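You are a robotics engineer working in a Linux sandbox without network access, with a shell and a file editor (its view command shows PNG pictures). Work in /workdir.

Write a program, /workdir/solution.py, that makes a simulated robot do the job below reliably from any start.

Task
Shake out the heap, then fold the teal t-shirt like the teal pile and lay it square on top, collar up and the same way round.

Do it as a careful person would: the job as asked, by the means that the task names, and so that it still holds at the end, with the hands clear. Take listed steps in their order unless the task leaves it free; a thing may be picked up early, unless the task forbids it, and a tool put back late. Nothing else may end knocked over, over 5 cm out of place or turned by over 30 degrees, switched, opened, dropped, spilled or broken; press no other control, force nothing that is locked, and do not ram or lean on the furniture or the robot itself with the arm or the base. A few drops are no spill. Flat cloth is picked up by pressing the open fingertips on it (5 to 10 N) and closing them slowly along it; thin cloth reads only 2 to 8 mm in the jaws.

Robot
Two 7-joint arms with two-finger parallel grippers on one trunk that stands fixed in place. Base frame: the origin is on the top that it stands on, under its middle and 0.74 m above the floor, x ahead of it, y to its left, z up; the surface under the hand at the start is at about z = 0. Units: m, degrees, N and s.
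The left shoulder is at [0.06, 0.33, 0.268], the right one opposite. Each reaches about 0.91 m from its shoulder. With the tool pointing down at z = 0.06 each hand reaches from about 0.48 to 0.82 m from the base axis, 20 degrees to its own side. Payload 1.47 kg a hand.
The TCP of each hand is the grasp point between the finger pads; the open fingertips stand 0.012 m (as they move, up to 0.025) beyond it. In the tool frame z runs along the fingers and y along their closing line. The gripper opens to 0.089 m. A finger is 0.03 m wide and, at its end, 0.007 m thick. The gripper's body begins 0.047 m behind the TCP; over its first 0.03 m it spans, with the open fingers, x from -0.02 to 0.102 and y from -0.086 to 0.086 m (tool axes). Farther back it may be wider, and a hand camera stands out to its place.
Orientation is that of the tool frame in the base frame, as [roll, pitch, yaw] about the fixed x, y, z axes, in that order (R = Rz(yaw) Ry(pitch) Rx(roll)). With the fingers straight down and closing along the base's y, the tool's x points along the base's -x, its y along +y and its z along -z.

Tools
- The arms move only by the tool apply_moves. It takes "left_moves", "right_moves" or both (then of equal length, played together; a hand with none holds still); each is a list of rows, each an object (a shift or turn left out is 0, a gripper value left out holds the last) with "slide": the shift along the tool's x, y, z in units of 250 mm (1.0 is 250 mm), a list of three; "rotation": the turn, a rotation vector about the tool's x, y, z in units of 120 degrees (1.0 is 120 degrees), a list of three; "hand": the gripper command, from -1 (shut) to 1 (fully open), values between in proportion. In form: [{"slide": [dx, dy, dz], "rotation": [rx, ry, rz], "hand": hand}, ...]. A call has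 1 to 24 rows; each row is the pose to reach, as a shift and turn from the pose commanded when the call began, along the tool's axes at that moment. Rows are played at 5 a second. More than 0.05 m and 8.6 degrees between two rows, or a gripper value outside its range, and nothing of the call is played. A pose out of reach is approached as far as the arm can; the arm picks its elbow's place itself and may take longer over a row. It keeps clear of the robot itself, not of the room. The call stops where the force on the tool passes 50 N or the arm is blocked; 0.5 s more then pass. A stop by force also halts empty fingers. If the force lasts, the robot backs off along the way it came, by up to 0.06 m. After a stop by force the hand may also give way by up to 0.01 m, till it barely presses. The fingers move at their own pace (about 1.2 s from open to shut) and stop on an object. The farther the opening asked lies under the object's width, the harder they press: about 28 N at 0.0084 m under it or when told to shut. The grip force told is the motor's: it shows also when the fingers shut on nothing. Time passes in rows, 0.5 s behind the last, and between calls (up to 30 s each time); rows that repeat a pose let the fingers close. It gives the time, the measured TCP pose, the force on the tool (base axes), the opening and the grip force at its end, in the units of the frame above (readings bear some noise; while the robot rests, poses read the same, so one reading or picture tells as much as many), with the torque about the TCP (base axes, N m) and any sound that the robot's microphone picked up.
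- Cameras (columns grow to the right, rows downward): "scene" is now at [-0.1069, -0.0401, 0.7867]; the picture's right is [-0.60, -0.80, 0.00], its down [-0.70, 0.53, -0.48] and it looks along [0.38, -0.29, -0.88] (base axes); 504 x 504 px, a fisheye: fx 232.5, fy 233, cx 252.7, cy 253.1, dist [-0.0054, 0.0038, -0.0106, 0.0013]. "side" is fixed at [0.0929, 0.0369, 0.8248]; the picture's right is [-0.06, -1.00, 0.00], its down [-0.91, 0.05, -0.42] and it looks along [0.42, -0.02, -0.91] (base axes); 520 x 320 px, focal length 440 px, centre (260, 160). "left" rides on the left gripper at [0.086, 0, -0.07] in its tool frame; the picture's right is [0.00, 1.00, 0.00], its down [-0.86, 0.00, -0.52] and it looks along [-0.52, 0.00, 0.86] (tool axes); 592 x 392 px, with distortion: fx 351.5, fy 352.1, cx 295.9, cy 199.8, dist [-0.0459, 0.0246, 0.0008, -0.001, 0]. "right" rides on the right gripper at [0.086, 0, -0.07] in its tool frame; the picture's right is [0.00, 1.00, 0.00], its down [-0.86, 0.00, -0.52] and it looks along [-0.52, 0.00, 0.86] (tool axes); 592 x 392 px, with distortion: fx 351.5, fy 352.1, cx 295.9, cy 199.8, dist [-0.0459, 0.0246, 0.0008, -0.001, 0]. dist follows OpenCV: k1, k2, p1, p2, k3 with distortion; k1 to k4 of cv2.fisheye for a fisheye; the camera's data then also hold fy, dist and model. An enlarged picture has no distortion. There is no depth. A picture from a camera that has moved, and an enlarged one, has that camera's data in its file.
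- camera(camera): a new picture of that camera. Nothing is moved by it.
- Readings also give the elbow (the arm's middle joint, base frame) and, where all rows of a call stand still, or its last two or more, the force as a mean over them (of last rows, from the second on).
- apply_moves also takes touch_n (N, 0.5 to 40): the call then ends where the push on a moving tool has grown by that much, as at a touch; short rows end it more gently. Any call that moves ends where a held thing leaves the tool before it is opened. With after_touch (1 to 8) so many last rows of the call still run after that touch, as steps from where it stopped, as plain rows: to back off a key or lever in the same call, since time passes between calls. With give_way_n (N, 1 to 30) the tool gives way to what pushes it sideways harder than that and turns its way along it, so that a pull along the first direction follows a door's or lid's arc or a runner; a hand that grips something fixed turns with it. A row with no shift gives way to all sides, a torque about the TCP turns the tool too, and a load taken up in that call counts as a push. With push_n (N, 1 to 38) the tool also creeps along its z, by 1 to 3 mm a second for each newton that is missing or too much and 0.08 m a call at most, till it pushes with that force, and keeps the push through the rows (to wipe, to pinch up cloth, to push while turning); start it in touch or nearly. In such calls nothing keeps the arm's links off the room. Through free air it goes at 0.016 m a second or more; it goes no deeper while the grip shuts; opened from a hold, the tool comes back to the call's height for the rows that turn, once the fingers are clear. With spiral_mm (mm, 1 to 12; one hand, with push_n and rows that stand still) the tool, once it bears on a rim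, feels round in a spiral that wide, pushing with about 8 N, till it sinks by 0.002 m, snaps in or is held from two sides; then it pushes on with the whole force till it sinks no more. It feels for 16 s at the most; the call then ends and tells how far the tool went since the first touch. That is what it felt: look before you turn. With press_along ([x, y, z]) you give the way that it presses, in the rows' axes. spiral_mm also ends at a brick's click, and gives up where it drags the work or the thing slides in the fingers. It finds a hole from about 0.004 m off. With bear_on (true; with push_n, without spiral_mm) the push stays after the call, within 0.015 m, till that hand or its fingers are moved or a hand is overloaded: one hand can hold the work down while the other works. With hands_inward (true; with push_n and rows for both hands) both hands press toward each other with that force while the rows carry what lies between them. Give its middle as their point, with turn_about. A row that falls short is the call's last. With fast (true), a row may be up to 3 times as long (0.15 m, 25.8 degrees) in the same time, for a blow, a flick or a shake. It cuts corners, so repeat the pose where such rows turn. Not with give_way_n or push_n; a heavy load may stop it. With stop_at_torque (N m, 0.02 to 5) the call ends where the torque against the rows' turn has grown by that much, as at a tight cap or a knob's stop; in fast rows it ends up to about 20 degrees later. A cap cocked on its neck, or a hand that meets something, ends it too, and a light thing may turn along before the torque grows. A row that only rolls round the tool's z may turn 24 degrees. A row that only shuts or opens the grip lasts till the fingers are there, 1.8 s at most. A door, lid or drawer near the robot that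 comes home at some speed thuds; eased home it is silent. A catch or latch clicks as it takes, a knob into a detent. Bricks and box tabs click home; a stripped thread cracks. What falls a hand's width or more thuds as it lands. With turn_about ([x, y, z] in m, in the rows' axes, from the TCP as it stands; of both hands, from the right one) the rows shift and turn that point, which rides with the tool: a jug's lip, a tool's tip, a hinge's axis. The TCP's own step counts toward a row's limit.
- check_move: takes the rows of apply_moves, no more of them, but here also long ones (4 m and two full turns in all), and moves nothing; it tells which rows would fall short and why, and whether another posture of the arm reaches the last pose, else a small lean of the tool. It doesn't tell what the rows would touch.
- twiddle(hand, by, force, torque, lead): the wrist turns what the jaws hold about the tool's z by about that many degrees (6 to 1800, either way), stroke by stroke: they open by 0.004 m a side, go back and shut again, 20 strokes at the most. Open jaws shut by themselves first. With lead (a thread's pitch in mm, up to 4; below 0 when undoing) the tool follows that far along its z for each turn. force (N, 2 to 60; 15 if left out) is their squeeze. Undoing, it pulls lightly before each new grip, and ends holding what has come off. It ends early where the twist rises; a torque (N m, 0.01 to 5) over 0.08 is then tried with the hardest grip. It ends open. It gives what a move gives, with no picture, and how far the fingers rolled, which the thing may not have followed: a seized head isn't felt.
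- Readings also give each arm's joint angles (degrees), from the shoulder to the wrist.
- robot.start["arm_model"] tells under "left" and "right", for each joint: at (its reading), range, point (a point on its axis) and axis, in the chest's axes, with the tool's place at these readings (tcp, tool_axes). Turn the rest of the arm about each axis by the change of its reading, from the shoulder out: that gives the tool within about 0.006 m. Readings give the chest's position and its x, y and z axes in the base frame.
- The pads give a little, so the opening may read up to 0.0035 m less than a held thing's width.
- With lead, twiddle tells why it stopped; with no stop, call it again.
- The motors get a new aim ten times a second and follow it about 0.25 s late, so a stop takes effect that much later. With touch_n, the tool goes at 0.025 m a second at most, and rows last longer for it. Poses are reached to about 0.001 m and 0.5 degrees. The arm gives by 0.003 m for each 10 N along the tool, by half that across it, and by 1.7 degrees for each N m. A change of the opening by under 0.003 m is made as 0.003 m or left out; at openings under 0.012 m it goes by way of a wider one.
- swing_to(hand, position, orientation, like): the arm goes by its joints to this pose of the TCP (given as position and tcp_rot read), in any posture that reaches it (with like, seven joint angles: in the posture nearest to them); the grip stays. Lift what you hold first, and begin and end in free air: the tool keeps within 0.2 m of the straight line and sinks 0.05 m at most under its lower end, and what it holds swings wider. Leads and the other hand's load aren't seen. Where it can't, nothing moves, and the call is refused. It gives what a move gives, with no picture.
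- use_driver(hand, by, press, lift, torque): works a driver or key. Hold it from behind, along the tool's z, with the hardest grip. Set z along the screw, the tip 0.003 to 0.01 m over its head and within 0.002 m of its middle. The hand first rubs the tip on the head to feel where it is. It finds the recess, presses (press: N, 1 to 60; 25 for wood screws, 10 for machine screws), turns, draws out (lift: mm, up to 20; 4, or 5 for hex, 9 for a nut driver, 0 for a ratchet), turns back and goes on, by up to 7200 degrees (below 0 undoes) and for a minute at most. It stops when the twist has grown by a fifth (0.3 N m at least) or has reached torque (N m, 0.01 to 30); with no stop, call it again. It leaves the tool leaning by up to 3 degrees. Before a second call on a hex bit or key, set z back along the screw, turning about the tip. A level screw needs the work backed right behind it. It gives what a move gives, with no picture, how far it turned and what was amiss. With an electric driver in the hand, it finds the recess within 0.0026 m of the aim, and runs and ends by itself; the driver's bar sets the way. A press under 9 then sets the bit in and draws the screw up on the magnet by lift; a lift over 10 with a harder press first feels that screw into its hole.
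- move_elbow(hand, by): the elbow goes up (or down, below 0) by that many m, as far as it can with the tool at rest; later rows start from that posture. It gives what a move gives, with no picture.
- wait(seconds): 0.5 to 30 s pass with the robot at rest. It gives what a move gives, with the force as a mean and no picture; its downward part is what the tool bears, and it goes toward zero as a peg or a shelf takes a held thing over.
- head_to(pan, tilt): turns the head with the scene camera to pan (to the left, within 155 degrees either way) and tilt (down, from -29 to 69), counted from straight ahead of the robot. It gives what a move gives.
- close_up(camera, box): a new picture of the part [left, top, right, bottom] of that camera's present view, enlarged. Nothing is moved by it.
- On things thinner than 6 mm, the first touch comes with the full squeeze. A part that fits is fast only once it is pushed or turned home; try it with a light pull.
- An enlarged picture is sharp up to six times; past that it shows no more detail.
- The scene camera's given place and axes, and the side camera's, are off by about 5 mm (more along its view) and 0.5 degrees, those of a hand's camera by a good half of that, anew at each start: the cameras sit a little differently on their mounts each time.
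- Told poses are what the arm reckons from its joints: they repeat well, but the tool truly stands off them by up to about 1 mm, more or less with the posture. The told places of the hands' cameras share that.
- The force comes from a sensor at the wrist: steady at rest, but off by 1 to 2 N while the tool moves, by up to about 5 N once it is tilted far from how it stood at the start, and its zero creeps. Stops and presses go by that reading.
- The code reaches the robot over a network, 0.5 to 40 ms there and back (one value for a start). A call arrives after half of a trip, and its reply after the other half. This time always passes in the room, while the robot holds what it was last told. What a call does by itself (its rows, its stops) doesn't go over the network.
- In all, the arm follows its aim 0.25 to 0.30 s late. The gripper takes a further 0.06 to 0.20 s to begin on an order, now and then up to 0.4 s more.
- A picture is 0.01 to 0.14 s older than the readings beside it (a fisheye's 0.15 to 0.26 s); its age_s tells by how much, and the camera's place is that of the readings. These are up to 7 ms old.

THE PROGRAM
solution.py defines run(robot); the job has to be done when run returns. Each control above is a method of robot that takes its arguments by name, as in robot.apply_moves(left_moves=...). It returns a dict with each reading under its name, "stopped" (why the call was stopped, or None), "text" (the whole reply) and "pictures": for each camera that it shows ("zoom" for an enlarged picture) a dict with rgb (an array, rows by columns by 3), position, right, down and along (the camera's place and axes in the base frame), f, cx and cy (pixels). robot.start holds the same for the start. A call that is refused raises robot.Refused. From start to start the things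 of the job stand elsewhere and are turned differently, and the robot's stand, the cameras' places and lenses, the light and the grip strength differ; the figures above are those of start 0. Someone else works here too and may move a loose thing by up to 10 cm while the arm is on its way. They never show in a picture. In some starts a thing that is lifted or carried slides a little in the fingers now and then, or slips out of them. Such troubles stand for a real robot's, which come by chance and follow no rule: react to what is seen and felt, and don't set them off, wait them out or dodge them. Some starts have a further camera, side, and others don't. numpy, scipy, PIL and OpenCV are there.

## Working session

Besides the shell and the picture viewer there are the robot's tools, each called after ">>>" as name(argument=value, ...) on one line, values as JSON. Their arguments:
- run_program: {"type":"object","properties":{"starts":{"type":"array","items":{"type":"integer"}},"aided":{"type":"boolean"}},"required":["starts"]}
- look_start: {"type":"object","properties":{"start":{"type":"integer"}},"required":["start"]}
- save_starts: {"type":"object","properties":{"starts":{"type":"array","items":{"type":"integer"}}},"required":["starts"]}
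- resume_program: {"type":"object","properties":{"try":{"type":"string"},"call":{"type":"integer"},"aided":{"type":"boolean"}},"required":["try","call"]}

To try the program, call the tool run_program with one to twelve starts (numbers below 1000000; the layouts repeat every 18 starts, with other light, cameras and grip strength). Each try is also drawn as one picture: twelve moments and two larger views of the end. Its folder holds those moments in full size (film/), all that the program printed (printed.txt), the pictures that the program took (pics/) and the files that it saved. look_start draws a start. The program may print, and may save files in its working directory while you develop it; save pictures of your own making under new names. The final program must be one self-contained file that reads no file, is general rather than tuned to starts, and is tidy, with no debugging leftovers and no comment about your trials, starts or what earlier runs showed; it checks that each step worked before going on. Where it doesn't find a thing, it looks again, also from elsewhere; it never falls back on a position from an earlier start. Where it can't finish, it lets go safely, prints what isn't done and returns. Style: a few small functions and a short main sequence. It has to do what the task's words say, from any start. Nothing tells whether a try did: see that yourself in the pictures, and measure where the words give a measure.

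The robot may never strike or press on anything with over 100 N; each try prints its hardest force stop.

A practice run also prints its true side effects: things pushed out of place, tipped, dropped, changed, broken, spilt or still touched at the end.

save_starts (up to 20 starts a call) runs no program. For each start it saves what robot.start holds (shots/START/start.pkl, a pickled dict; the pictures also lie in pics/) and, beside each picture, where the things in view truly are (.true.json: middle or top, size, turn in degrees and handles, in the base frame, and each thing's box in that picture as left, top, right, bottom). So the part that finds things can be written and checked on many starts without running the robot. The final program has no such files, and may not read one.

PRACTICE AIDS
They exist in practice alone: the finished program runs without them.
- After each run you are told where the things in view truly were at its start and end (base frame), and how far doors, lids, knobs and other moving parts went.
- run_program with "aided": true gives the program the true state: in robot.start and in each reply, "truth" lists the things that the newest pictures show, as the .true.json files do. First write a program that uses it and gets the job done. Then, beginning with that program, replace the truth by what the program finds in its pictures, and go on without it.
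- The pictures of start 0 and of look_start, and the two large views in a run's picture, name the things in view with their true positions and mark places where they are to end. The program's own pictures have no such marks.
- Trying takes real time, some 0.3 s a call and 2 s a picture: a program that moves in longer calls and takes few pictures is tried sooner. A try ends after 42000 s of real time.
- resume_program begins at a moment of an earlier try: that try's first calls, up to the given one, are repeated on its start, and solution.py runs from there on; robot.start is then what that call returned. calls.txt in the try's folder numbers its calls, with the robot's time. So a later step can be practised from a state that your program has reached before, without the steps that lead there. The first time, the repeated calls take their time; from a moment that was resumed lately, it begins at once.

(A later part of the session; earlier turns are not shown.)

```bash
cd /workdir && cat dev/see.py; cat dev/var.py dev/wrap.py
```

```text
# ---------------------------------------------------------------- seeing

CELL = 0.002         # pictures are laid out on a level grid of such cells
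GRID = np.array([0.08, -0.62]) + CELL * np.indices((390, 580)).transpose(1, 2, 0)
FLAT = 0.004         # height of cloth that lies flat on the table


def project(picture, points):
    """Pixels at which points of the base frame show."""
    x, y, z = ((points - picture['position']) @ np.array(picture[axis]) for axis in ('right', 'down', 'along'))
    x, y = x / np.maximum(z, 1e-3), y / np.maximum(z, 1e-3)
    if picture.get('dist') is not None:
        k1, k2, p1, p2, k3 = picture['dist']
        r = np.minimum(x * x + y * y, 1.5)
        radial = 1 + r * (k1 + r * (k2 + r * k3))
        x, y = x * (radial + 2 * p1 * y + 2 * p2 * x) + p2 * r, y * (radial + 2 * p2 * x + 2 * p1 * y) + p1 * r
    return np.stack([picture['f'] * x + picture['cx'], picture.get('fy', picture['f']) * y + picture['cy']], -1)


def grown(mask, by):
    return cv2.distanceTransform((~mask).astype(np.uint8), cv2.DIST_L2, 5) * CELL <= by


def around(xy, radius):
    return ((GRID - xy) ** 2).sum(-1) < radius ** 2


class View:
    """The upper share of a picture as it lies on the level plane at height z."""

    def __init__(self, picture, z=FLAT, share=1.0):
        rgb = cv2.GaussianBlur(picture['rgb'][:int(share * len(picture['rgb']))].astype(np.float32), (0, 0), 0.8)
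        pixels = project(picture, np.dstack([GRID, np.full(GRID.shape[:2], z)])).astype(np.float32)
        self.rgb = cv2.remap(rgb, pixels, None, cv2.INTER_LINEAR)
        self.seen = ((pixels > 1) & (pixels < np.array(rgb.shape[1::-1]) - 2)).all(-1)
        r, g, b = np.moveaxis(self.rgb, -1, 0)
        self.teal = (g > 1.22 * r + 2) & (g > 0.7 * b)
        self.yellow = (g > 1.8 * b + 10) & (r > 0.95 * g) & (r < 1.55 * g)

    def garments(self, without=False):
        """The pieces of teal cloth in view, the largest first."""
        cloth = ((self.teal | self.yellow) & ~np.array(without)).astype(np.uint8)
        cloth = cv2.morphologyEx(cv2.medianBlur(cloth, 3), cv2.MORPH_CLOSE, np.ones((5, 5)))
        contours = sorted(cv2.findContours(cloth, cv2.RETR_EXTERNAL, cv2.CHAIN_APPROX_NONE)[0], key=cv2.contourArea, reverse=True)
        found = [Garment(self, c) for c in contours if cv2.contourArea(c) * CELL ** 2 > 0.012]
        return [g for g in found if self.teal[g.mask].mean() > 0.5]


def motif_of(yellow):
    """Middle and area of the print whose yellow cells are given."""
    points = GRID[cv2.medianBlur(yellow.astype(np.uint8), 3) > 0].astype(np.float32)
    if len(points) > 50:
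        points = points[np.linalg.norm(points - np.median(points, 0), axis=1) < 0.08]
    if len(points) <= 50:
        return None, 0.0
    moments = cv2.moments(cv2.convexHull(points / CELL))
    return np.array([moments['m10'], moments['m01']]) / max(moments['m00'], 1) * CELL, moments['m00'] * CELL ** 2


class Garment:
    """A piece of cloth in a view: its outline, its middle, and its print as far as that shows."""

    def __init__(self, view, contour):
        self.view = view
        self.mask = cv2.drawContours(np.zeros(view.teal.shape, np.uint8), [contour], 0, 1, -1) > 0
        self.outline = GRID[contour[:, 0, 1], contour[:, 0, 0]]
        self.middle, self.area = GRID[self.mask].mean(0), self.mask.sum() * CELL ** 2
        self.motif, self.motif_area = motif_of(view.yellow & self.mask)

    def box(self):
        """Middle, sides and heading of the first side of the smallest rectangle round it."""
        return cv2.minAreaRect(self.outline.astype(np.float32))

    def ends(self, direction=None):
        """Two spots just inside its outermost ends, in that direction or else on its longest diameter."""
        hull = cv2.convexHull(self.outline.astype(np.float32))[:, 0]
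        between = hull[:, None] - hull
        spans = np.linalg.norm(between, axis=2) if direction is None else between @ direction
        tips = hull[list(divmod(spans.argmax(), len(hull)))]
        return [tip + 0.023 * unit(GRID[self.mask & around(tip, 0.03)].mean(0) - tip) for tip in tips]

    def pairs(self):
        """The pairs among its two ends and the corner that stands out most between them, the shortest first."""
        first, last = self.ends()
        aside = way(heading(last - first) + 90)
        corner = max(self.ends(aside), key=lambda spot: abs((spot - first) @ aside))
        return sorted([(first, last), (first, corner), (last, corner)], key=lambda pair: math.dist(*pair))


class Body:
    """Hem and sides of a shirt that lies open, neck toward the heading angle; u runs to the neck and v to the left."""

    def __init__(self, outline, angle):
        for _ in range(3):
            self.along, self.across = way(angle), way(angle + 90)
            u, v = outline @ self.along, outline @ self.across
            lower = (u > u.min() + 0.05) & (u < u.min() + 0.55 * np.ptp(u))
            middle, half = (v[lower].max() + v[lower].min()) / 2, np.ptp(v[lower]) / 2
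            hem = (u < u.mean()) & (abs(v - middle) < half - 0.035)
            edges = [(v[hem], u[hem])] + [(u[lower & (side * (v - middle) > 0)], v[lower & (side * (v - middle) > 0)]) for side in (1, -1)]
            if min(len(a) for a, _ in edges) < 20:
                self.fault = np.inf
                return
            lines = [np.polyfit(a, b, 1) for a, b in edges]
            angle += np.degrees(np.arctan(lines[1][0] + lines[2][0])) / 2
        self.hem, self.sides = lines[0], {1: lines[1], -1: lines[2]}
        self.u, self.v, self.length = u, v, np.ptp(u)
        self.width = np.linalg.norm(self.corner(1) - self.corner(-1))
        self.fault = (np.mean([np.std(b - np.polyval(line, a)) for (a, b), line in zip(edges, lines)])
                      + 0.01 * abs(lines[0][0]) + 0.01 * abs(lines[1][0] - lines[2][0]))

    def point(self, u, v):
        return u * self.along + v * self.across

    def peak(self, points, near):
        """The corner of the collar: where the cloth goes farthest toward the neck, about in line with near."""
        points = points[abs((points - near) @ self.across) < 0.025]
        if not len(points):
            raise Trouble('the collar is not to be seen')
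        return points[points @ self.along > (points @ self.along).max() - 0.004].mean(0)

    def collar(self, shirt):
        """The left and the right corner of the collar."""
        return [self.peak(shirt.outline, shirt.motif + side * 0.05 * self.across) for side in (1, -1)]

    def middle_at(self, u):
        v = self.v[abs(self.u - u) < 0.015]
        return self.point(u, (v.max() + v.min()) / 2)

    def corner(self, side):
        (a, b), (c, d) = self.hem, self.sides[side]
        u = (a * d + b) / (1 - a * c)
        return self.point(u, c * u + d)


def camera_error(reply, hand, pictures):
    """How far the hand's camera sits off its told place (in its own axes), by where the open fingers show.

    The last picture belongs to reply; the others, of other backgrounds, help to tell the fingers from dark things."""
    picture = pictures[-1]
    bright = cv2.GaussianBlur(np.max([p['rgb'].max(2) for p in pictures], 0).astype(np.float32), (0, 0), 1)
    dark = np.clip(3 - bright / (np.percentile(bright, 3) + 1), -1, 1).astype(np.float32)
    tool = Rot.from_euler('xyz', reply[hand + '_tcp_rot'], degrees=True)
    half = reply[hand + '_gripper_width'] / 2
    slopes, shifts = [], []
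    for side in (1, -1):
        finger = reply[hand + '_position'] + tool.apply(
            [(x, side * (half + y), z) for x in (0.015, -0.015) for y in (0, 0.008) for z in (0.012, -0.02)])
        pixels = project(picture, finger)
        shape = cv2.fillConvexPoly(np.zeros_like(dark), cv2.convexHull(np.round(pixels).astype(np.int32)), 1)
        shape = 2 * shape - cv2.dilate(shape, np.ones((13, 13)))
        u, v = np.round(pixels[0]).astype(int)
        score = cv2.matchTemplate(dark[v - 38:v + 93, u - 68:u + 68], shape[v - 10:v + 65, u - 40:u + 40], cv2.TM_CCORR)
        shifts += list(np.array(cv2.minMaxLoc(score)[3]) - 28)
        slopes += list((project(picture, finger[0] - 0.001 * camera_axes(picture)) - pixels[0]).T / 0.001)
    error, misfit = np.linalg.lstsq(np.array(slopes), np.array(shifts, float), rcond=None)[:2]
    return error if misfit.sum() < 16 else np.zeros(3)


def camera_axes(picture):
    return np.array([picture[axis] for axis in ('right', 'down', 'along')])


def find_body(garment, pile):
    """The best fit of hem and sides, or None where the shirt lies open neither in its width nor in its length."""
    fits = [b for b in (Body(garment.outline, angle) for angle in range(0, 360, 15)) if b.fault < 0.008]
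    fits = [b for b in fits if 0.75 < b.width / pile.width < 2.1 and (b.width > 1.55 * pile.width or b.length > 1.75 * pile.length)]
    if garment.motif is not None:
        fits = [b for b in fits if (garment.motif - b.corner(1)) @ b.along > max(0.52 * b.length, 0.85 * pile.length)]
    return min(fits, key=lambda b: b.fault, default=None)


def offset(view, guide, spot, radius):
    """The shift from where the guide view has the cloth round spot to where this view has it, and how well they then agree."""
    near = view.seen & around(spot, radius)
    if near.sum() * CELL ** 2 < radius ** 2:
        return np.zeros(2), 0.0
    j, i, wide, high = cv2.boundingRect(near.astype(np.uint8))
    span = 18
    patch = (near * (2.0 * view.teal - 1)).astype(np.float32)[i:i + high, j:j + wide]
    field = np.pad(2.0 * guide.teal - 1, span).astype(np.float32)[i:i + high + 2 * span, j:j + wide + 2 * span]
    shifts = (span - np.indices((2 * span + 1,) * 2).reshape(2, -1).T) * CELL
    score = cv2.matchTemplate(field, patch, cv2.TM_CCORR).ravel() / near.sum() - 0.3 * np.linalg.norm(shifts, axis=1)
    return shifts[score >= score.max() - 0.002].mean(0), score.max()
VAR = {}


# ================================================================ development logging
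import pickle, time, traceback
T0 = time.time()
_print = print
def print(*a):
    with open('log.txt', 'a') as f:
        _print(*a, file=f)
def R3(x):
    return np.round(np.array(x, float), 3).tolist()
class Proxy:
    def __init__(self, robot):
        self.r, self.start, self.Refused, self.n, self.truth, self.tag = robot, robot.start, robot.Refused, 0, robot.start.get('truth'), 'start'
    def __getattr__(self, name):
        def call(**kw):
            self.n += 1
            r = getattr(self.r, name)(**kw)
            if name in ('camera', 'close_up'):
                p = next(iter(r['pictures'].values()))
                self.truth = r.get('truth')
                pickle.dump((p, self.truth, {k: v for k, v in STATE['arms'].reply.items() if k not in ('pictures', 'arm_model')}), open('s%03d_%s_%s.pkl' % (self.n, self.tag, kw['camera']), 'wb'))
            elif 'left_position' in r:
                print(' #%d %s%s t=%.1f real=%.0f' % (self.n, name[:5], ''.join(' ' + k for k in kw if k in ('push_n', 'fast')), r['time'], time.time() - T0),
                      *['| %s w=%.4f F=%s %s' % (R3(r[h + '_position']), r[h + '_gripper_width'], np.round(r[h + '_force']).astype(int).tolist(), np.round(r[h + '_joint angles']).astype(int).tolist()) for h in HANDS], r['stopped'] or '')
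                for line in r['text'].splitlines():
                    if 'reach' in line or 'sound' in line or 'heard' in line:
                        print('    !!', line[:300])
            return r
        return call
STATE = {}
STOP = True
P = {}
LIMIT = 400
def logged(name, after=None):
    f = globals()[name]
    def g(*a, **k):
        if after is None:
            print('==', name); STATE['robot'].tag = name
            if name == 'tuck' and STATE.get('injected') and STOP:
                raise RuntimeError('recovered')
        out = f(*a, **k)
        if after: after(out, *a)
        return out
    globals()[name] = g
for n in ('shake_out', 'lay_flat', 'tuck', 'lift_strip', 'stack', 'let_go'):
    logged(n)
logged('offset', lambda o, *a: print('   offset', R3(o[0]), 'agreement %.2f' % o[1], 'spot', R3(a[2])))
logged('camera_error', lambda o, *a: print('   camera error', R3(o * 1000)))
logged('free_table', lambda o, *a: print('   free', R3(o)))
def thing(name):
    c = [t for t in (STATE['robot'].truth or []) if t['name'] == name]
    return max(c, key=lambda t: t['centre'][2]) if c else None
_look = Job.look
def look(job):
    STATE['robot'].tag = 'look'
    if 'job' not in STATE:
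        STATE['job'] = job; p = job.pile
        print('PILE', R3(p.middle), R3([p.heading, p.length, p.width, p.height, p.motif_area * 100]), 'head error', R3(job.eyes.head_error), 'neck', R3(job.neck), 'left', R3(job.left), thing('folded teal t-shirt'))
    s, b = _look(job)
    if job.arms.reply['time'] > LIMIT:
        raise RuntimeError('time limit')
    text = 'LOOK area %.3f motif %s %.4f' % (s.area, s.motif is not None and R3(s.motif), s.motif_area)
    if b is not None:
        m = (s.middle if s.motif is None else s.motif) @ b.across
        text += ' fault %.4f w %.3f head %.1f len %.3f corners %s hem %s most %s' % (b.fault, b.width, heading(b.along), np.ptp(b.u), R3([b.corner(1), b.corner(-1)]), R3([b.corner(k) @ b.across - m for k in (1, -1)]), R3([b.v.max() - m, b.v.min() - m]))
    print(text)
    t = thing('teal t-shirt')
    if t: print('    truth', {k: t[k] for k in ('own_corners', 'neck', 'top_z', 'lies_open')})
    return s, b
Job.look = look
_init = Arms.__init__
def init(self, robot):
    _init(self, robot); STATE['arms'] = self
Arms.__init__ = init
IDS = {0: [0.4493, 0.1116, 0.2817, 0.3525, -0.171, 0.3416], 1: [0.3374, 0.1991, 0.3409, 0.4472, -0.1194, 0.2699], 2: [0.3794, 0.0972, 0.3516, 0.3522, -0.1713, 0.3548], 3: [0.4471, 0.1196, 0.2644, 0.3343, -0.2045, 0.3672], 4: [0.377, 0.1064, 0.3706, 0.3363, -0.2008, 0.3724], 5: [0.3828, 0.0813, 0.3071, 0.348, -0.1794, 0.371], 6: [0.4452, 0.1273, 0.2731, 0.3628, -0.1473, 0.3148], 7: [0.3292, 0.2123, 0.3706, 0.4362, -0.1546, 0.2765], 8: [0.3859, 0.0686, 0.3318, 0.3697, -0.2784, 0.3023], 9: [0.377, 0.1056, 0.3497, 0.4062, -0.2219, 0.3019], 10: [0.4355, 0.1576, 0.2983, 0.4967, -0.336, 0.2717], 11: [0.4519, 0.0992, 0.2627, 0.3278, -0.2144, 0.362], 12: [0.4366, 0.1538, 0.282, 0.4063, -0.2208, 0.3146], 13: [0.3709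, 0.1227, 0.3644, 0.3401, -0.1942, 0.3401], 14: [0.3826, 0.087, 0.3375, 0.3983, -0.2348, 0.3144], 15: [0.385, 0.0712, 0.3329, 0.3845, -0.2572, 0.3523], 16: [0.3864, 0.062, 0.3372, 0.3978, -0.2365, 0.2824], 17: [0.3703, 0.1279, 0.3047, 0.382, -0.2597, 0.2933]}
def side_view(job, tag):
    arms, pile = job.arms, job.pile
    STATE['robot'].tag = tag
    back = arms.pose['right'].copy()
    out = way(pile.heading + 90)
    arms.move(FAST, right=[to(at(pile.middle - 0.2 * out + 0.02 * way(pile.heading), 0.2), tilt=40 * out), to(at(pile.middle - 0.17 * out + 0.02 * way(pile.heading), 0.115)), to(), to()])
    job.eyes.hand('right')
    arms.move(FAST, right=[to(at(arms.pose['right'], 0.2)), to(back[:3], tilt=back[4:])])
_faults = faults
def faults(job):
    side_view(job, 'peek'); STATE['robot'].tag = 'stack_faults'; print('== stack_faults')
    return _faults(job)
def pile_box(p):
    pic = STATE['robot'].camera(camera='scene')['pictures']['scene']
    u, v = project(dict(pic, dist=None), at(p.middle, 0.04))
    d = np.hypot(u - pic['cx'], v - pic['cy']); k = np.arctan(d / pic['f']) * pic['f'] / d
    u, v = pic['cx'] + k * (u - pic['cx']), pic['cy'] + k * (v - pic['cy'])
    return [int(u - 50), int(v - 50), int(u + 50), int(v + 50)]
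def resumed(job, arms):
    job.arms, job.step, job.repeats, job.released, job.stacked = arms, None, 0, [], False
    for h in HANDS:
        arms.pose[h][3] = yaw_at(h, arms.pose[h], SIDE[h] * arms.reply[h + '_joint angles'][6]) + (arms.pose[h][3] - yaw_at(h, arms.pose[h], SIDE[h] * arms.reply[h + '_joint angles'][6]) + 180) % 360 - 180
    job.eyes = e = Eyes.__new__(Eyes); e.arms, e.robot, e.pan = arms, arms.robot, -3
    e.head_error, e.error = np.array(SAVED['head']), {h: np.array(v) / 1000 for h, v in zip(HANDS, SAVED['cams'])}
    job.pile = p = Pile.__new__(Pile); p.eyes = e
    p.middle = np.array(SAVED['middle']); p.heading, p.length, p.width, p.height, p.motif_area = SAVED['pile']; p.motif_area /= 100
    p.seen = nearest(e.head(), p.height, p.middle); p.motif = p.middle - 0.064 * way(p.heading)
    job.neck, job.left = np.array(SAVED['neck']), SAVED['left']
_check = Arms.check_hold
def check_hold(arms):
    tag = STATE['robot'].tag
    STATE[tag] = STATE.get(tag, 0) + 1
    if 'slip' in P and P['slip'][:2] == (tag, STATE[tag]):
        print('INJECTED SLIP', P['slip']); STATE['injected'] = True
        arms.move(**{h: [to(grip=0.03), to(), to(), to(), to(), to()] for h in P['slip'][2]})
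        arms.move(**{h: [to(grip=0)] for h in P['slip'][2]})
    _check(arms)
Arms.check_hold = check_hold
_run = run
def run(robot):
    STATE['box'] = pile_box
    here = np.array(robot.start['left_position'] + robot.start['right_position'])
    sid = min(IDS, key=lambda i: np.abs(np.array(IDS[i]) - here).sum())
    P.update(VAR.get(sid, {})); print('VARIANT', sid, P)
    if robot.start['time'] > 1:
        P.update(RES); print('RESUMED', P)
        robot.start['pictures'] = {'scene': robot.camera(camera='scene')['pictures']['scene']}
        Job.__init__ = resumed
    STATE['robot'] = Proxy(robot)
    try:
        _run(STATE['robot'])
    except Exception:
        print(traceback.format_exc()); _print(traceback.format_exc()[-600:])
    r = STATE['robot']; r.tag = 'end'
    if 'job' in STATE:
        p = STATE['job'].pile
        r.close_up(camera='scene', box=pile_box(p))
        S, T = thing('teal t-shirt'), thing('folded teal t-shirt')
        if S:
            loc = lambda q: R3([(q[:2] - p.middle) @ way(p.heading), (q[:2] - p.middle) @ way(p.heading + 90), q[2]])
            print('END neck', loc(S['neck']), 'corners', [loc(q) for q in S['corners']], 'own', [loc(q) for q in S['own_corners']], S['top_z'])
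    _print(''.join(l for l in open('log.txt') if l.startswith(('Trying', 'Not', 'The shirt', 'END')))[-700:])
```

```bash
cd /workdir && cat dev/t28.py; echo ------; cat dev/t29.py; echo -----; cat dev/t31.py; echo -----; cat dev/t20.py
```

```text
"""t28.py RUN...: flat / one side / strip / final, aligned on collar and print, with edge distances"""
import sys,glob,json,pickle,cv2,numpy as np; sys.path.insert(0,'/workdir/dev'); import vis
exec(''.join(open('/workdir/dev/%s.py'%n).read() for n in ('head','move','see','steps')))
def load(f):
    if f.endswith('pkl'): return pickle.load(open(f,'rb'))[0]
    p=json.load(open(f[:-3]+'json')); p['rgb']=cv2.imread(f)[:,:,::-1].copy(); p['position']=np.array(p['position']); return p
def pics(d):
    if glob.glob(d+'*.pkl'):
        heads=[load(f) for f in sorted(glob.glob(d+'*look_scene.pkl'))][2:5]; lefts=[load(f) for f in sorted(glob.glob(d+'*_left.pkl'))]
    else:
        heads=[load(f) for f in sorted(glob.glob(d+'pics/*zoom.png'))][-4:-1]; lefts=[load(f) for f in sorted(glob.glob(d+'pics/*_left.png'))]
    return heads,[p for p in lefts if abs(p['position'][2]-0.44)<0.006],[p for p in lefts if abs(p['position'][2]-0.46)<0.008]
def frame(g,ang):
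    al,ac=way(ang),way(ang+90); pk=[]
    for s in (1,-1):
        q=g.outline[abs((g.outline-g.motif)@ac-s*0.05)<0.022]; pk.append(q[q@al>(q@al).max()-0.004].mean(0))
    c=(pk[0]+pk[1])/2
    return c,heading(c-g.motif),np.linalg.norm(pk[0]-pk[1])
def rect(p,c,ang,z,res=0.00125):
    U,V=np.meshgrid(np.arange(0.02,-0.25,-res),np.arange(0.13,-0.13,-res),indexing='ij')
    P=c+U[...,None]*way(ang)+V[...,None]*way(ang+90)
    im=cv2.remap(p['rgb'][:,:,::-1].copy(),project(p,np.dstack([P,np.full(U.shape,z)])).astype(np.float32),None,cv2.INTER_CUBIC)
    im=np.clip(im*min(2.5,200/np.percentile(im,90)),0,255).astype(np.uint8)
    for v in (0.09,-0.09): cv2.line(im,(int((0.13-v)/res),0),(int((0.13-v)/res),300),(255,255,0))
    return im
cols=[];T=[]
for d in sum([sorted(glob.glob('/workdir/runs/%s*/'%r)) for r in sys.argv[1:]],[]):
    heads,tops,ends=pics(d)
    if not ends or len(heads)<3: continue
    xy=tops[1]['position'][:2]-(0.11,0); top=nearest(tops[1],0.038,xy); m,sides,pa=top.box(); m=np.array(m); pa+=90*max(range(4),key=lambda k:way(pa+90*k)@(m-top.motif))
    col=[];text='%-17s'%d[14:-1];row=[]
    for k,(p,z,ang) in enumerate([(h,0.008,30) for h in heads]+[(ends[0],0.06,pa)]):
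        g=nearest(p,z,xy) if k==3 else [g for g in View(p,z).garments() if g.area>0.055][0]
        c,a,gap=frame(g,ang); u,v=(g.outline-c)@way(a),(g.outline-c)@way(a+90)
        e=lambda lo,hi:(1000*v[(u>lo)&(u<hi)].max(),1000*v[(u>lo)&(u<hi)].min())
        if k==1: text+=' one %+.0f %+.0f'%(e(-0.06,0)[0],e(-0.23,-0.2)[0]); row+=[e(-0.06,0)[0],e(-0.23,-0.2)[0]]
        if k>=2: text+=' | %s sh %+.0f/%+.0f mid %+.0f/%+.0f fold %+.0f/%+.0f gap %.0f'%(('strip','final')[k-2],*e(-0.06,0),*e(-0.12,-0.08),*e(-0.22,-0.19),1000*gap); row+=[*e(-0.06,0),*e(-0.12,-0.08),*e(-0.22,-0.19),1000*gap]
        if k==2: text+=' hem %+.0f/%+.0f'%e(-0.42,-0.38); row+=e(-0.42,-0.38)
        if k==3: text+=' off %+.0f %+.0f turn %+.1f'%(1000*(c-m)@way(pa),1000*(c-m)@way(pa+90),(a-pa+180)%360-180); row+=[1000*(c-m)@way(pa),1000*(c-m)@way(pa+90),(a-pa+180)%360-180]
        col.append(rect(p,c,a,z))
    print(text); T.append(row); im=np.vstack(col); cv2.putText(im,d[14:-1].replace('_start',' '),(3,12),0,0.45,(0,255,255)); cols.append(im)
print(np.round(np.mean(T,0)).astype(int).tolist()); print(np.round(np.std(T,0)).astype(int).tolist())
c,a,gap=frame(top,pa); u,v=(top.outline-c)@way(a),(top.outline-c)@way(a+90)
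print('pile itself sh %+.0f/%+.0f mid %+.0f/%+.0f fold %+.0f/%+.0f gap %.0f off %.0f'%(*e(-0.06,0),*e(-0.12,-0.08),*e(-0.22,-0.19),1000*gap,1000*(c-m)@way(pa)))
cv2.imwrite('/workdir/tmp/v.png',np.hstack(cols[-9:]))
------
"""t29.py RUN: before1 / before2 / final top views in pile frame"""
import sys,glob,json,pickle,cv2,numpy as np; sys.path.insert(0,'/workdir/dev'); import vis
exec(''.join(open('/workdir/dev/%s.py'%n).read() for n in ('head','move','see','steps')))
def load(f): return pickle.load(open(f,'rb'))[0]
def rect(p,c,ang,z,res=0.0012,h=0.15):
    a=np.arange(h,-h,-res); U,V=np.meshgrid(a,a,indexing='ij')
    P=c+U[...,None]*way(ang)+V[...,None]*way(ang+90)
    uv=project(p,np.dstack([P,np.full(U.shape,z)])).astype(np.float32)
    im=cv2.remap(p['rgb'][:,:,::-1].copy(),uv,None,cv2.INTER_CUBIC)
    im=np.clip(im*min(2.5,200/np.percentile(im,90)),0,255).astype(np.uint8)
    px=lambda u,v:(int(round((h-v)/res)),int(round((h-u)/res)))
    cv2.rectangle(im,px(0.1145+0.015,0.0945+0.015),px(-0.1145-0.015,-0.0945-0.015),(0,0,255),1)
    return im
cols=[]
for d in sorted(glob.glob('/workdir/runs/%s*/'%sys.argv[1])):
    ps=[load(f) for f in sorted(glob.glob(d+'*_left.pkl'))]
    tops=[p for p in ps if abs(p['position'][2]-0.44)<0.006]; ends=[p for p in ps if abs(p['position'][2]-0.46)<0.008]
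    xy=tops[1]['position'][:2]-(0.11,0)
    top=nearest(tops[1],0.038,xy); m,sides,ang=top.box(); m=np.array(m)
    q=max(range(4),key=lambda k:way(ang+90*k)@(m-top.motif)); ang+=90*q
    col=[]
    for p in ends:
        g=nearest(p,0.06,xy); u,v=(g.outline-m)@way(ang),(g.outline-m)@way(ang+90); b=g.box()
        w=lambda lo,hi:'%+.0f/%+.0f'%(1000*v[(u>lo)&(u<hi)].max(),1000*v[(u>lo)&(u<hi)].min())
        print(d[14:-1],'u %+.0f/%+.0f'%(1000*u.max(),1000*u.min()),'v far',w(0.02,0.2),'near',w(-0.2,-0.07),'box %.0fx%.0f turn %+.1f fill %.2f'%(1000*max(b[1]),1000*min(b[1]),(b[2]-ang+45)%90-45,g.area/np.prod(b[1])),'print %+.0f %+.0f'%(1000*(g.motif-top.motif)@way(ang),1000*(g.motif-top.motif)@way(ang+90)))
        col.append(rect(p,m,ang,0.06))
    im=np.vstack(col); cv2.putText(im,d[14:-1],(3,12),0,0.45,(0,255,255)); cols.append(im)
h=max(c.shape[0] for c in cols)
cv2.imwrite('/workdir/tmp/v.png',np.hstack([np.pad(c,((0,h-c.shape[0]),(0,0),(0,0))) for c in cols]))
-----
"""t31.py: what in the strip predicts the collar's final sideways offset"""
import sys,glob,json,pickle,cv2,numpy as np; sys.path.insert(0,'/workdir/dev'); import vis
src=open('/workdir/dev/t28.py').read(); exec(src[:src.index('cols=[];T=[]')])
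class Pl: width,length=0.18,0.218
SK={'020':90,'021':93,'027':93,'028':93,'029':91,'030':92,'031':92,'032':92}; EX={0:4,3:-4,8:0,1:-3,5:3,13:0}
rows=[]
for d in sum([sorted(glob.glob('/workdir/runs/%s*/'%r)) for r in sys.argv[1:]],[]):
    run=d[14:17]; heads,tops,ends=pics(d)
    if not ends:
        ends=[p for p in [load(f) for f in sorted(glob.glob(d+'pics/*_left.png'))] if p['position'][2]>0.42][2:]
    if not ends or len(heads)<3: print(d,'skip'); continue
    sk=SK[run]+(EX[int(d[23:-1])] if run=='028' else 0)
    xy=tops[1]['position'][:2]-(0.11,0); top=nearest(tops[1],0.038,xy); m,sides,pa=top.box(); m=np.array(m); pa+=90*max(range(4),key=lambda k:way(pa+90*k)@(m-top.motif))
    f=nearest(ends[0],0.06,xy); c,a,gap=frame(f,pa); off=1000*(c-m)@way(pa+90); turn=(a-pa+180)%360-180; poff=1000*(f.motif-top.motif)@way(pa+90)
    g=[g for g in View(heads[2]).garments() if g.area>0.055][0]; b=find_body(g,Pl)
    if b is None: print(d,'no body'); continue
    mid=b.middle_at(g.motif@b.along-0.06); ax=heading(b.middle_at(b.u.max()-0.05)-mid); line=ax+sk-90
    pk=[b.peak(g.outline,g.motif+s*0.05*b.across) for s in (1,-1)]
    if run>='030': line=heading(sum(pk)/2-g.motif)+0.5; sk=90+(line-ax+90)%180-90
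    rel=lambda x:(x-line+90)%180-90
    peaks=rel(heading(pk[0]-pk[1])-90); hem=rel(heading(b.corner(1)-b.corner(-1))-90); cp=rel(heading(sum(pk)/2-g.motif)); low=rel(heading(mid-b.middle_at(b.u.min()+0.04)))
    pts=GRID[cv2.medianBlur((g.view.yellow&g.mask).astype(np.uint8),3)>0].astype(np.float32); pts=pts[np.linalg.norm(pts-g.motif,axis=1)<0.08]
    q=(pts-g.motif)@np.array([way(line),way(line+90)]).T*1000
    M=cv2.moments(cv2.convexHull(q.astype(np.float32))); sh=np.degrees(M['mu11']/M['mu02']); asp=np.sqrt(M['mu02']/M['mu20'])
    rows.append([off,turn,poff,sk-90,peaks,hem,cp,low,sh,asp]); run>='030' and print(d[14:-1].ljust(16),' '.join('%+6.1f'%x for x in rows[-1][:-1]),'%.2f'%asp)
R=np.array(rows); names='off turn poff skew peaks hem colprint lowaxis shear aspect'.split()
print(names); print(np.round(R.mean(0),1)); print(np.round(R.std(0),1)); print(np.round(np.corrcoef(R.T)[:2],2))
import itertools
res=[]
for k in (1,2,3):
    for cs in itertools.combinations(range(3,10),k):
        A=np.c_[R[:,cs],np.ones(len(R))]; w=np.linalg.lstsq(A,R[:,0],rcond=None)[0]; H=np.diag(A@np.linalg.pinv(A))
        res.append((np.sqrt(np.mean(((R[:,0]-A@w)/(1-H))**2)),[names[i] for i in cs],np.round(w,2)))
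for r in sorted(res,key=lambda r:r[0])[:8]+[r for r in res if len(r[1])==1]: print('%.1f'%r[0],r[1],r[2])
-----
"""t20.py RUN...: unaided runs: final top view in the frame of the pile as first seen, with measures"""
import sys,glob,json,cv2,numpy as np; sys.path.insert(0,'/workdir/dev'); import vis
exec(''.join(open('/workdir/dev/%s.py'%n).read() for n in ('head','move','see','steps')))
def load(f):
    p=json.load(open(f[:-3]+'json')); p['rgb']=cv2.imread(f)[:,:,::-1].copy(); p['position']=np.array(p['position']); return p
def rect(p,c,ang,z,res=0.001,h=0.15):
    a=np.arange(h,-h,-res); U,V=np.meshgrid(a,a,indexing='ij')
    P=c+U[...,None]*way(ang)+V[...,None]*way(ang+90)
    uv=project(p,np.dstack([P,np.full(U.shape,z)])).astype(np.float32)
    im=cv2.remap(p['rgb'][:,:,::-1].copy(),uv,None,cv2.INTER_CUBIC)
    im=np.clip(im*min(2.5,200/np.percentile(im,90)),0,255).astype(np.uint8)
    px=lambda u,v:(int(round((h-v)/res)),int(round((h-u)/res)))
    cv2.rectangle(im,px(0.107,0.088),px(-0.107,-0.088),(255,255,0),1)
    cv2.rectangle(im,px(0.1145+0.015,0.0945+0.015),px(-0.1145-0.015,-0.0945-0.015),(0,0,255),1)
    return im
ims=[];labels=[]
for d in sum([sorted(glob.glob('/workdir/runs/%s*/'%r)) for r in sys.argv[1:]],[]):
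    ps=[load(f) for f in sorted(glob.glob(d+'pics/*_left.png'))]
    tops=[p for p in ps if abs(p['position'][2]-0.44)<0.006]; ends=[p for p in ps if abs(p['position'][2]-0.46)<0.006]
    if not ends: print(d,'no end'); continue
    xy=tops[1]['position'][:2]-(0.11,0)
    top=nearest(tops[1],0.038,xy); m,sides,ang=top.box(); m=np.array(m)
    q=max(range(4),key=lambda k:way(ang+90*k)@(m-top.motif)); ang+=90*q
    for p in ends:
        g=nearest(p,0.06,xy); u,v=(g.outline-m)@way(ang),(g.outline-m)@way(ang+90); b=g.box()
        w=lambda lo,hi:'%+.0f/%+.0f'%(1000*v[(u>lo)&(u<hi)].max(),1000*v[(u>lo)&(u<hi)].min())
        print(d[14:-1],'pile %.0fx%.0f'%(1000*sides[q%2],1000*sides[1-q%2]),'u %+.0f/%+.0f'%(1000*u.max(),1000*u.min()),'v far',w(0.02,0.2),'near',w(-0.2,-0.07),'box %.0fx%.0f turn %+.1f fill %.2f'%(1000*max(b[1]),1000*min(b[1]),(b[2]-ang+45)%90-45,g.area/np.prod(b[1])),'print %+.0f %+.0f'%(1000*(g.motif-top.motif)@way(ang),1000*(g.motif-top.motif)@way(ang+90)))
        ims.append(rect(p,m,ang,0.06)); labels.append(d[14:-1])
vis.sheet(ims,6 if len(ims)>8 else 3 if len(ims)<7 else 4,labels=labels)
```

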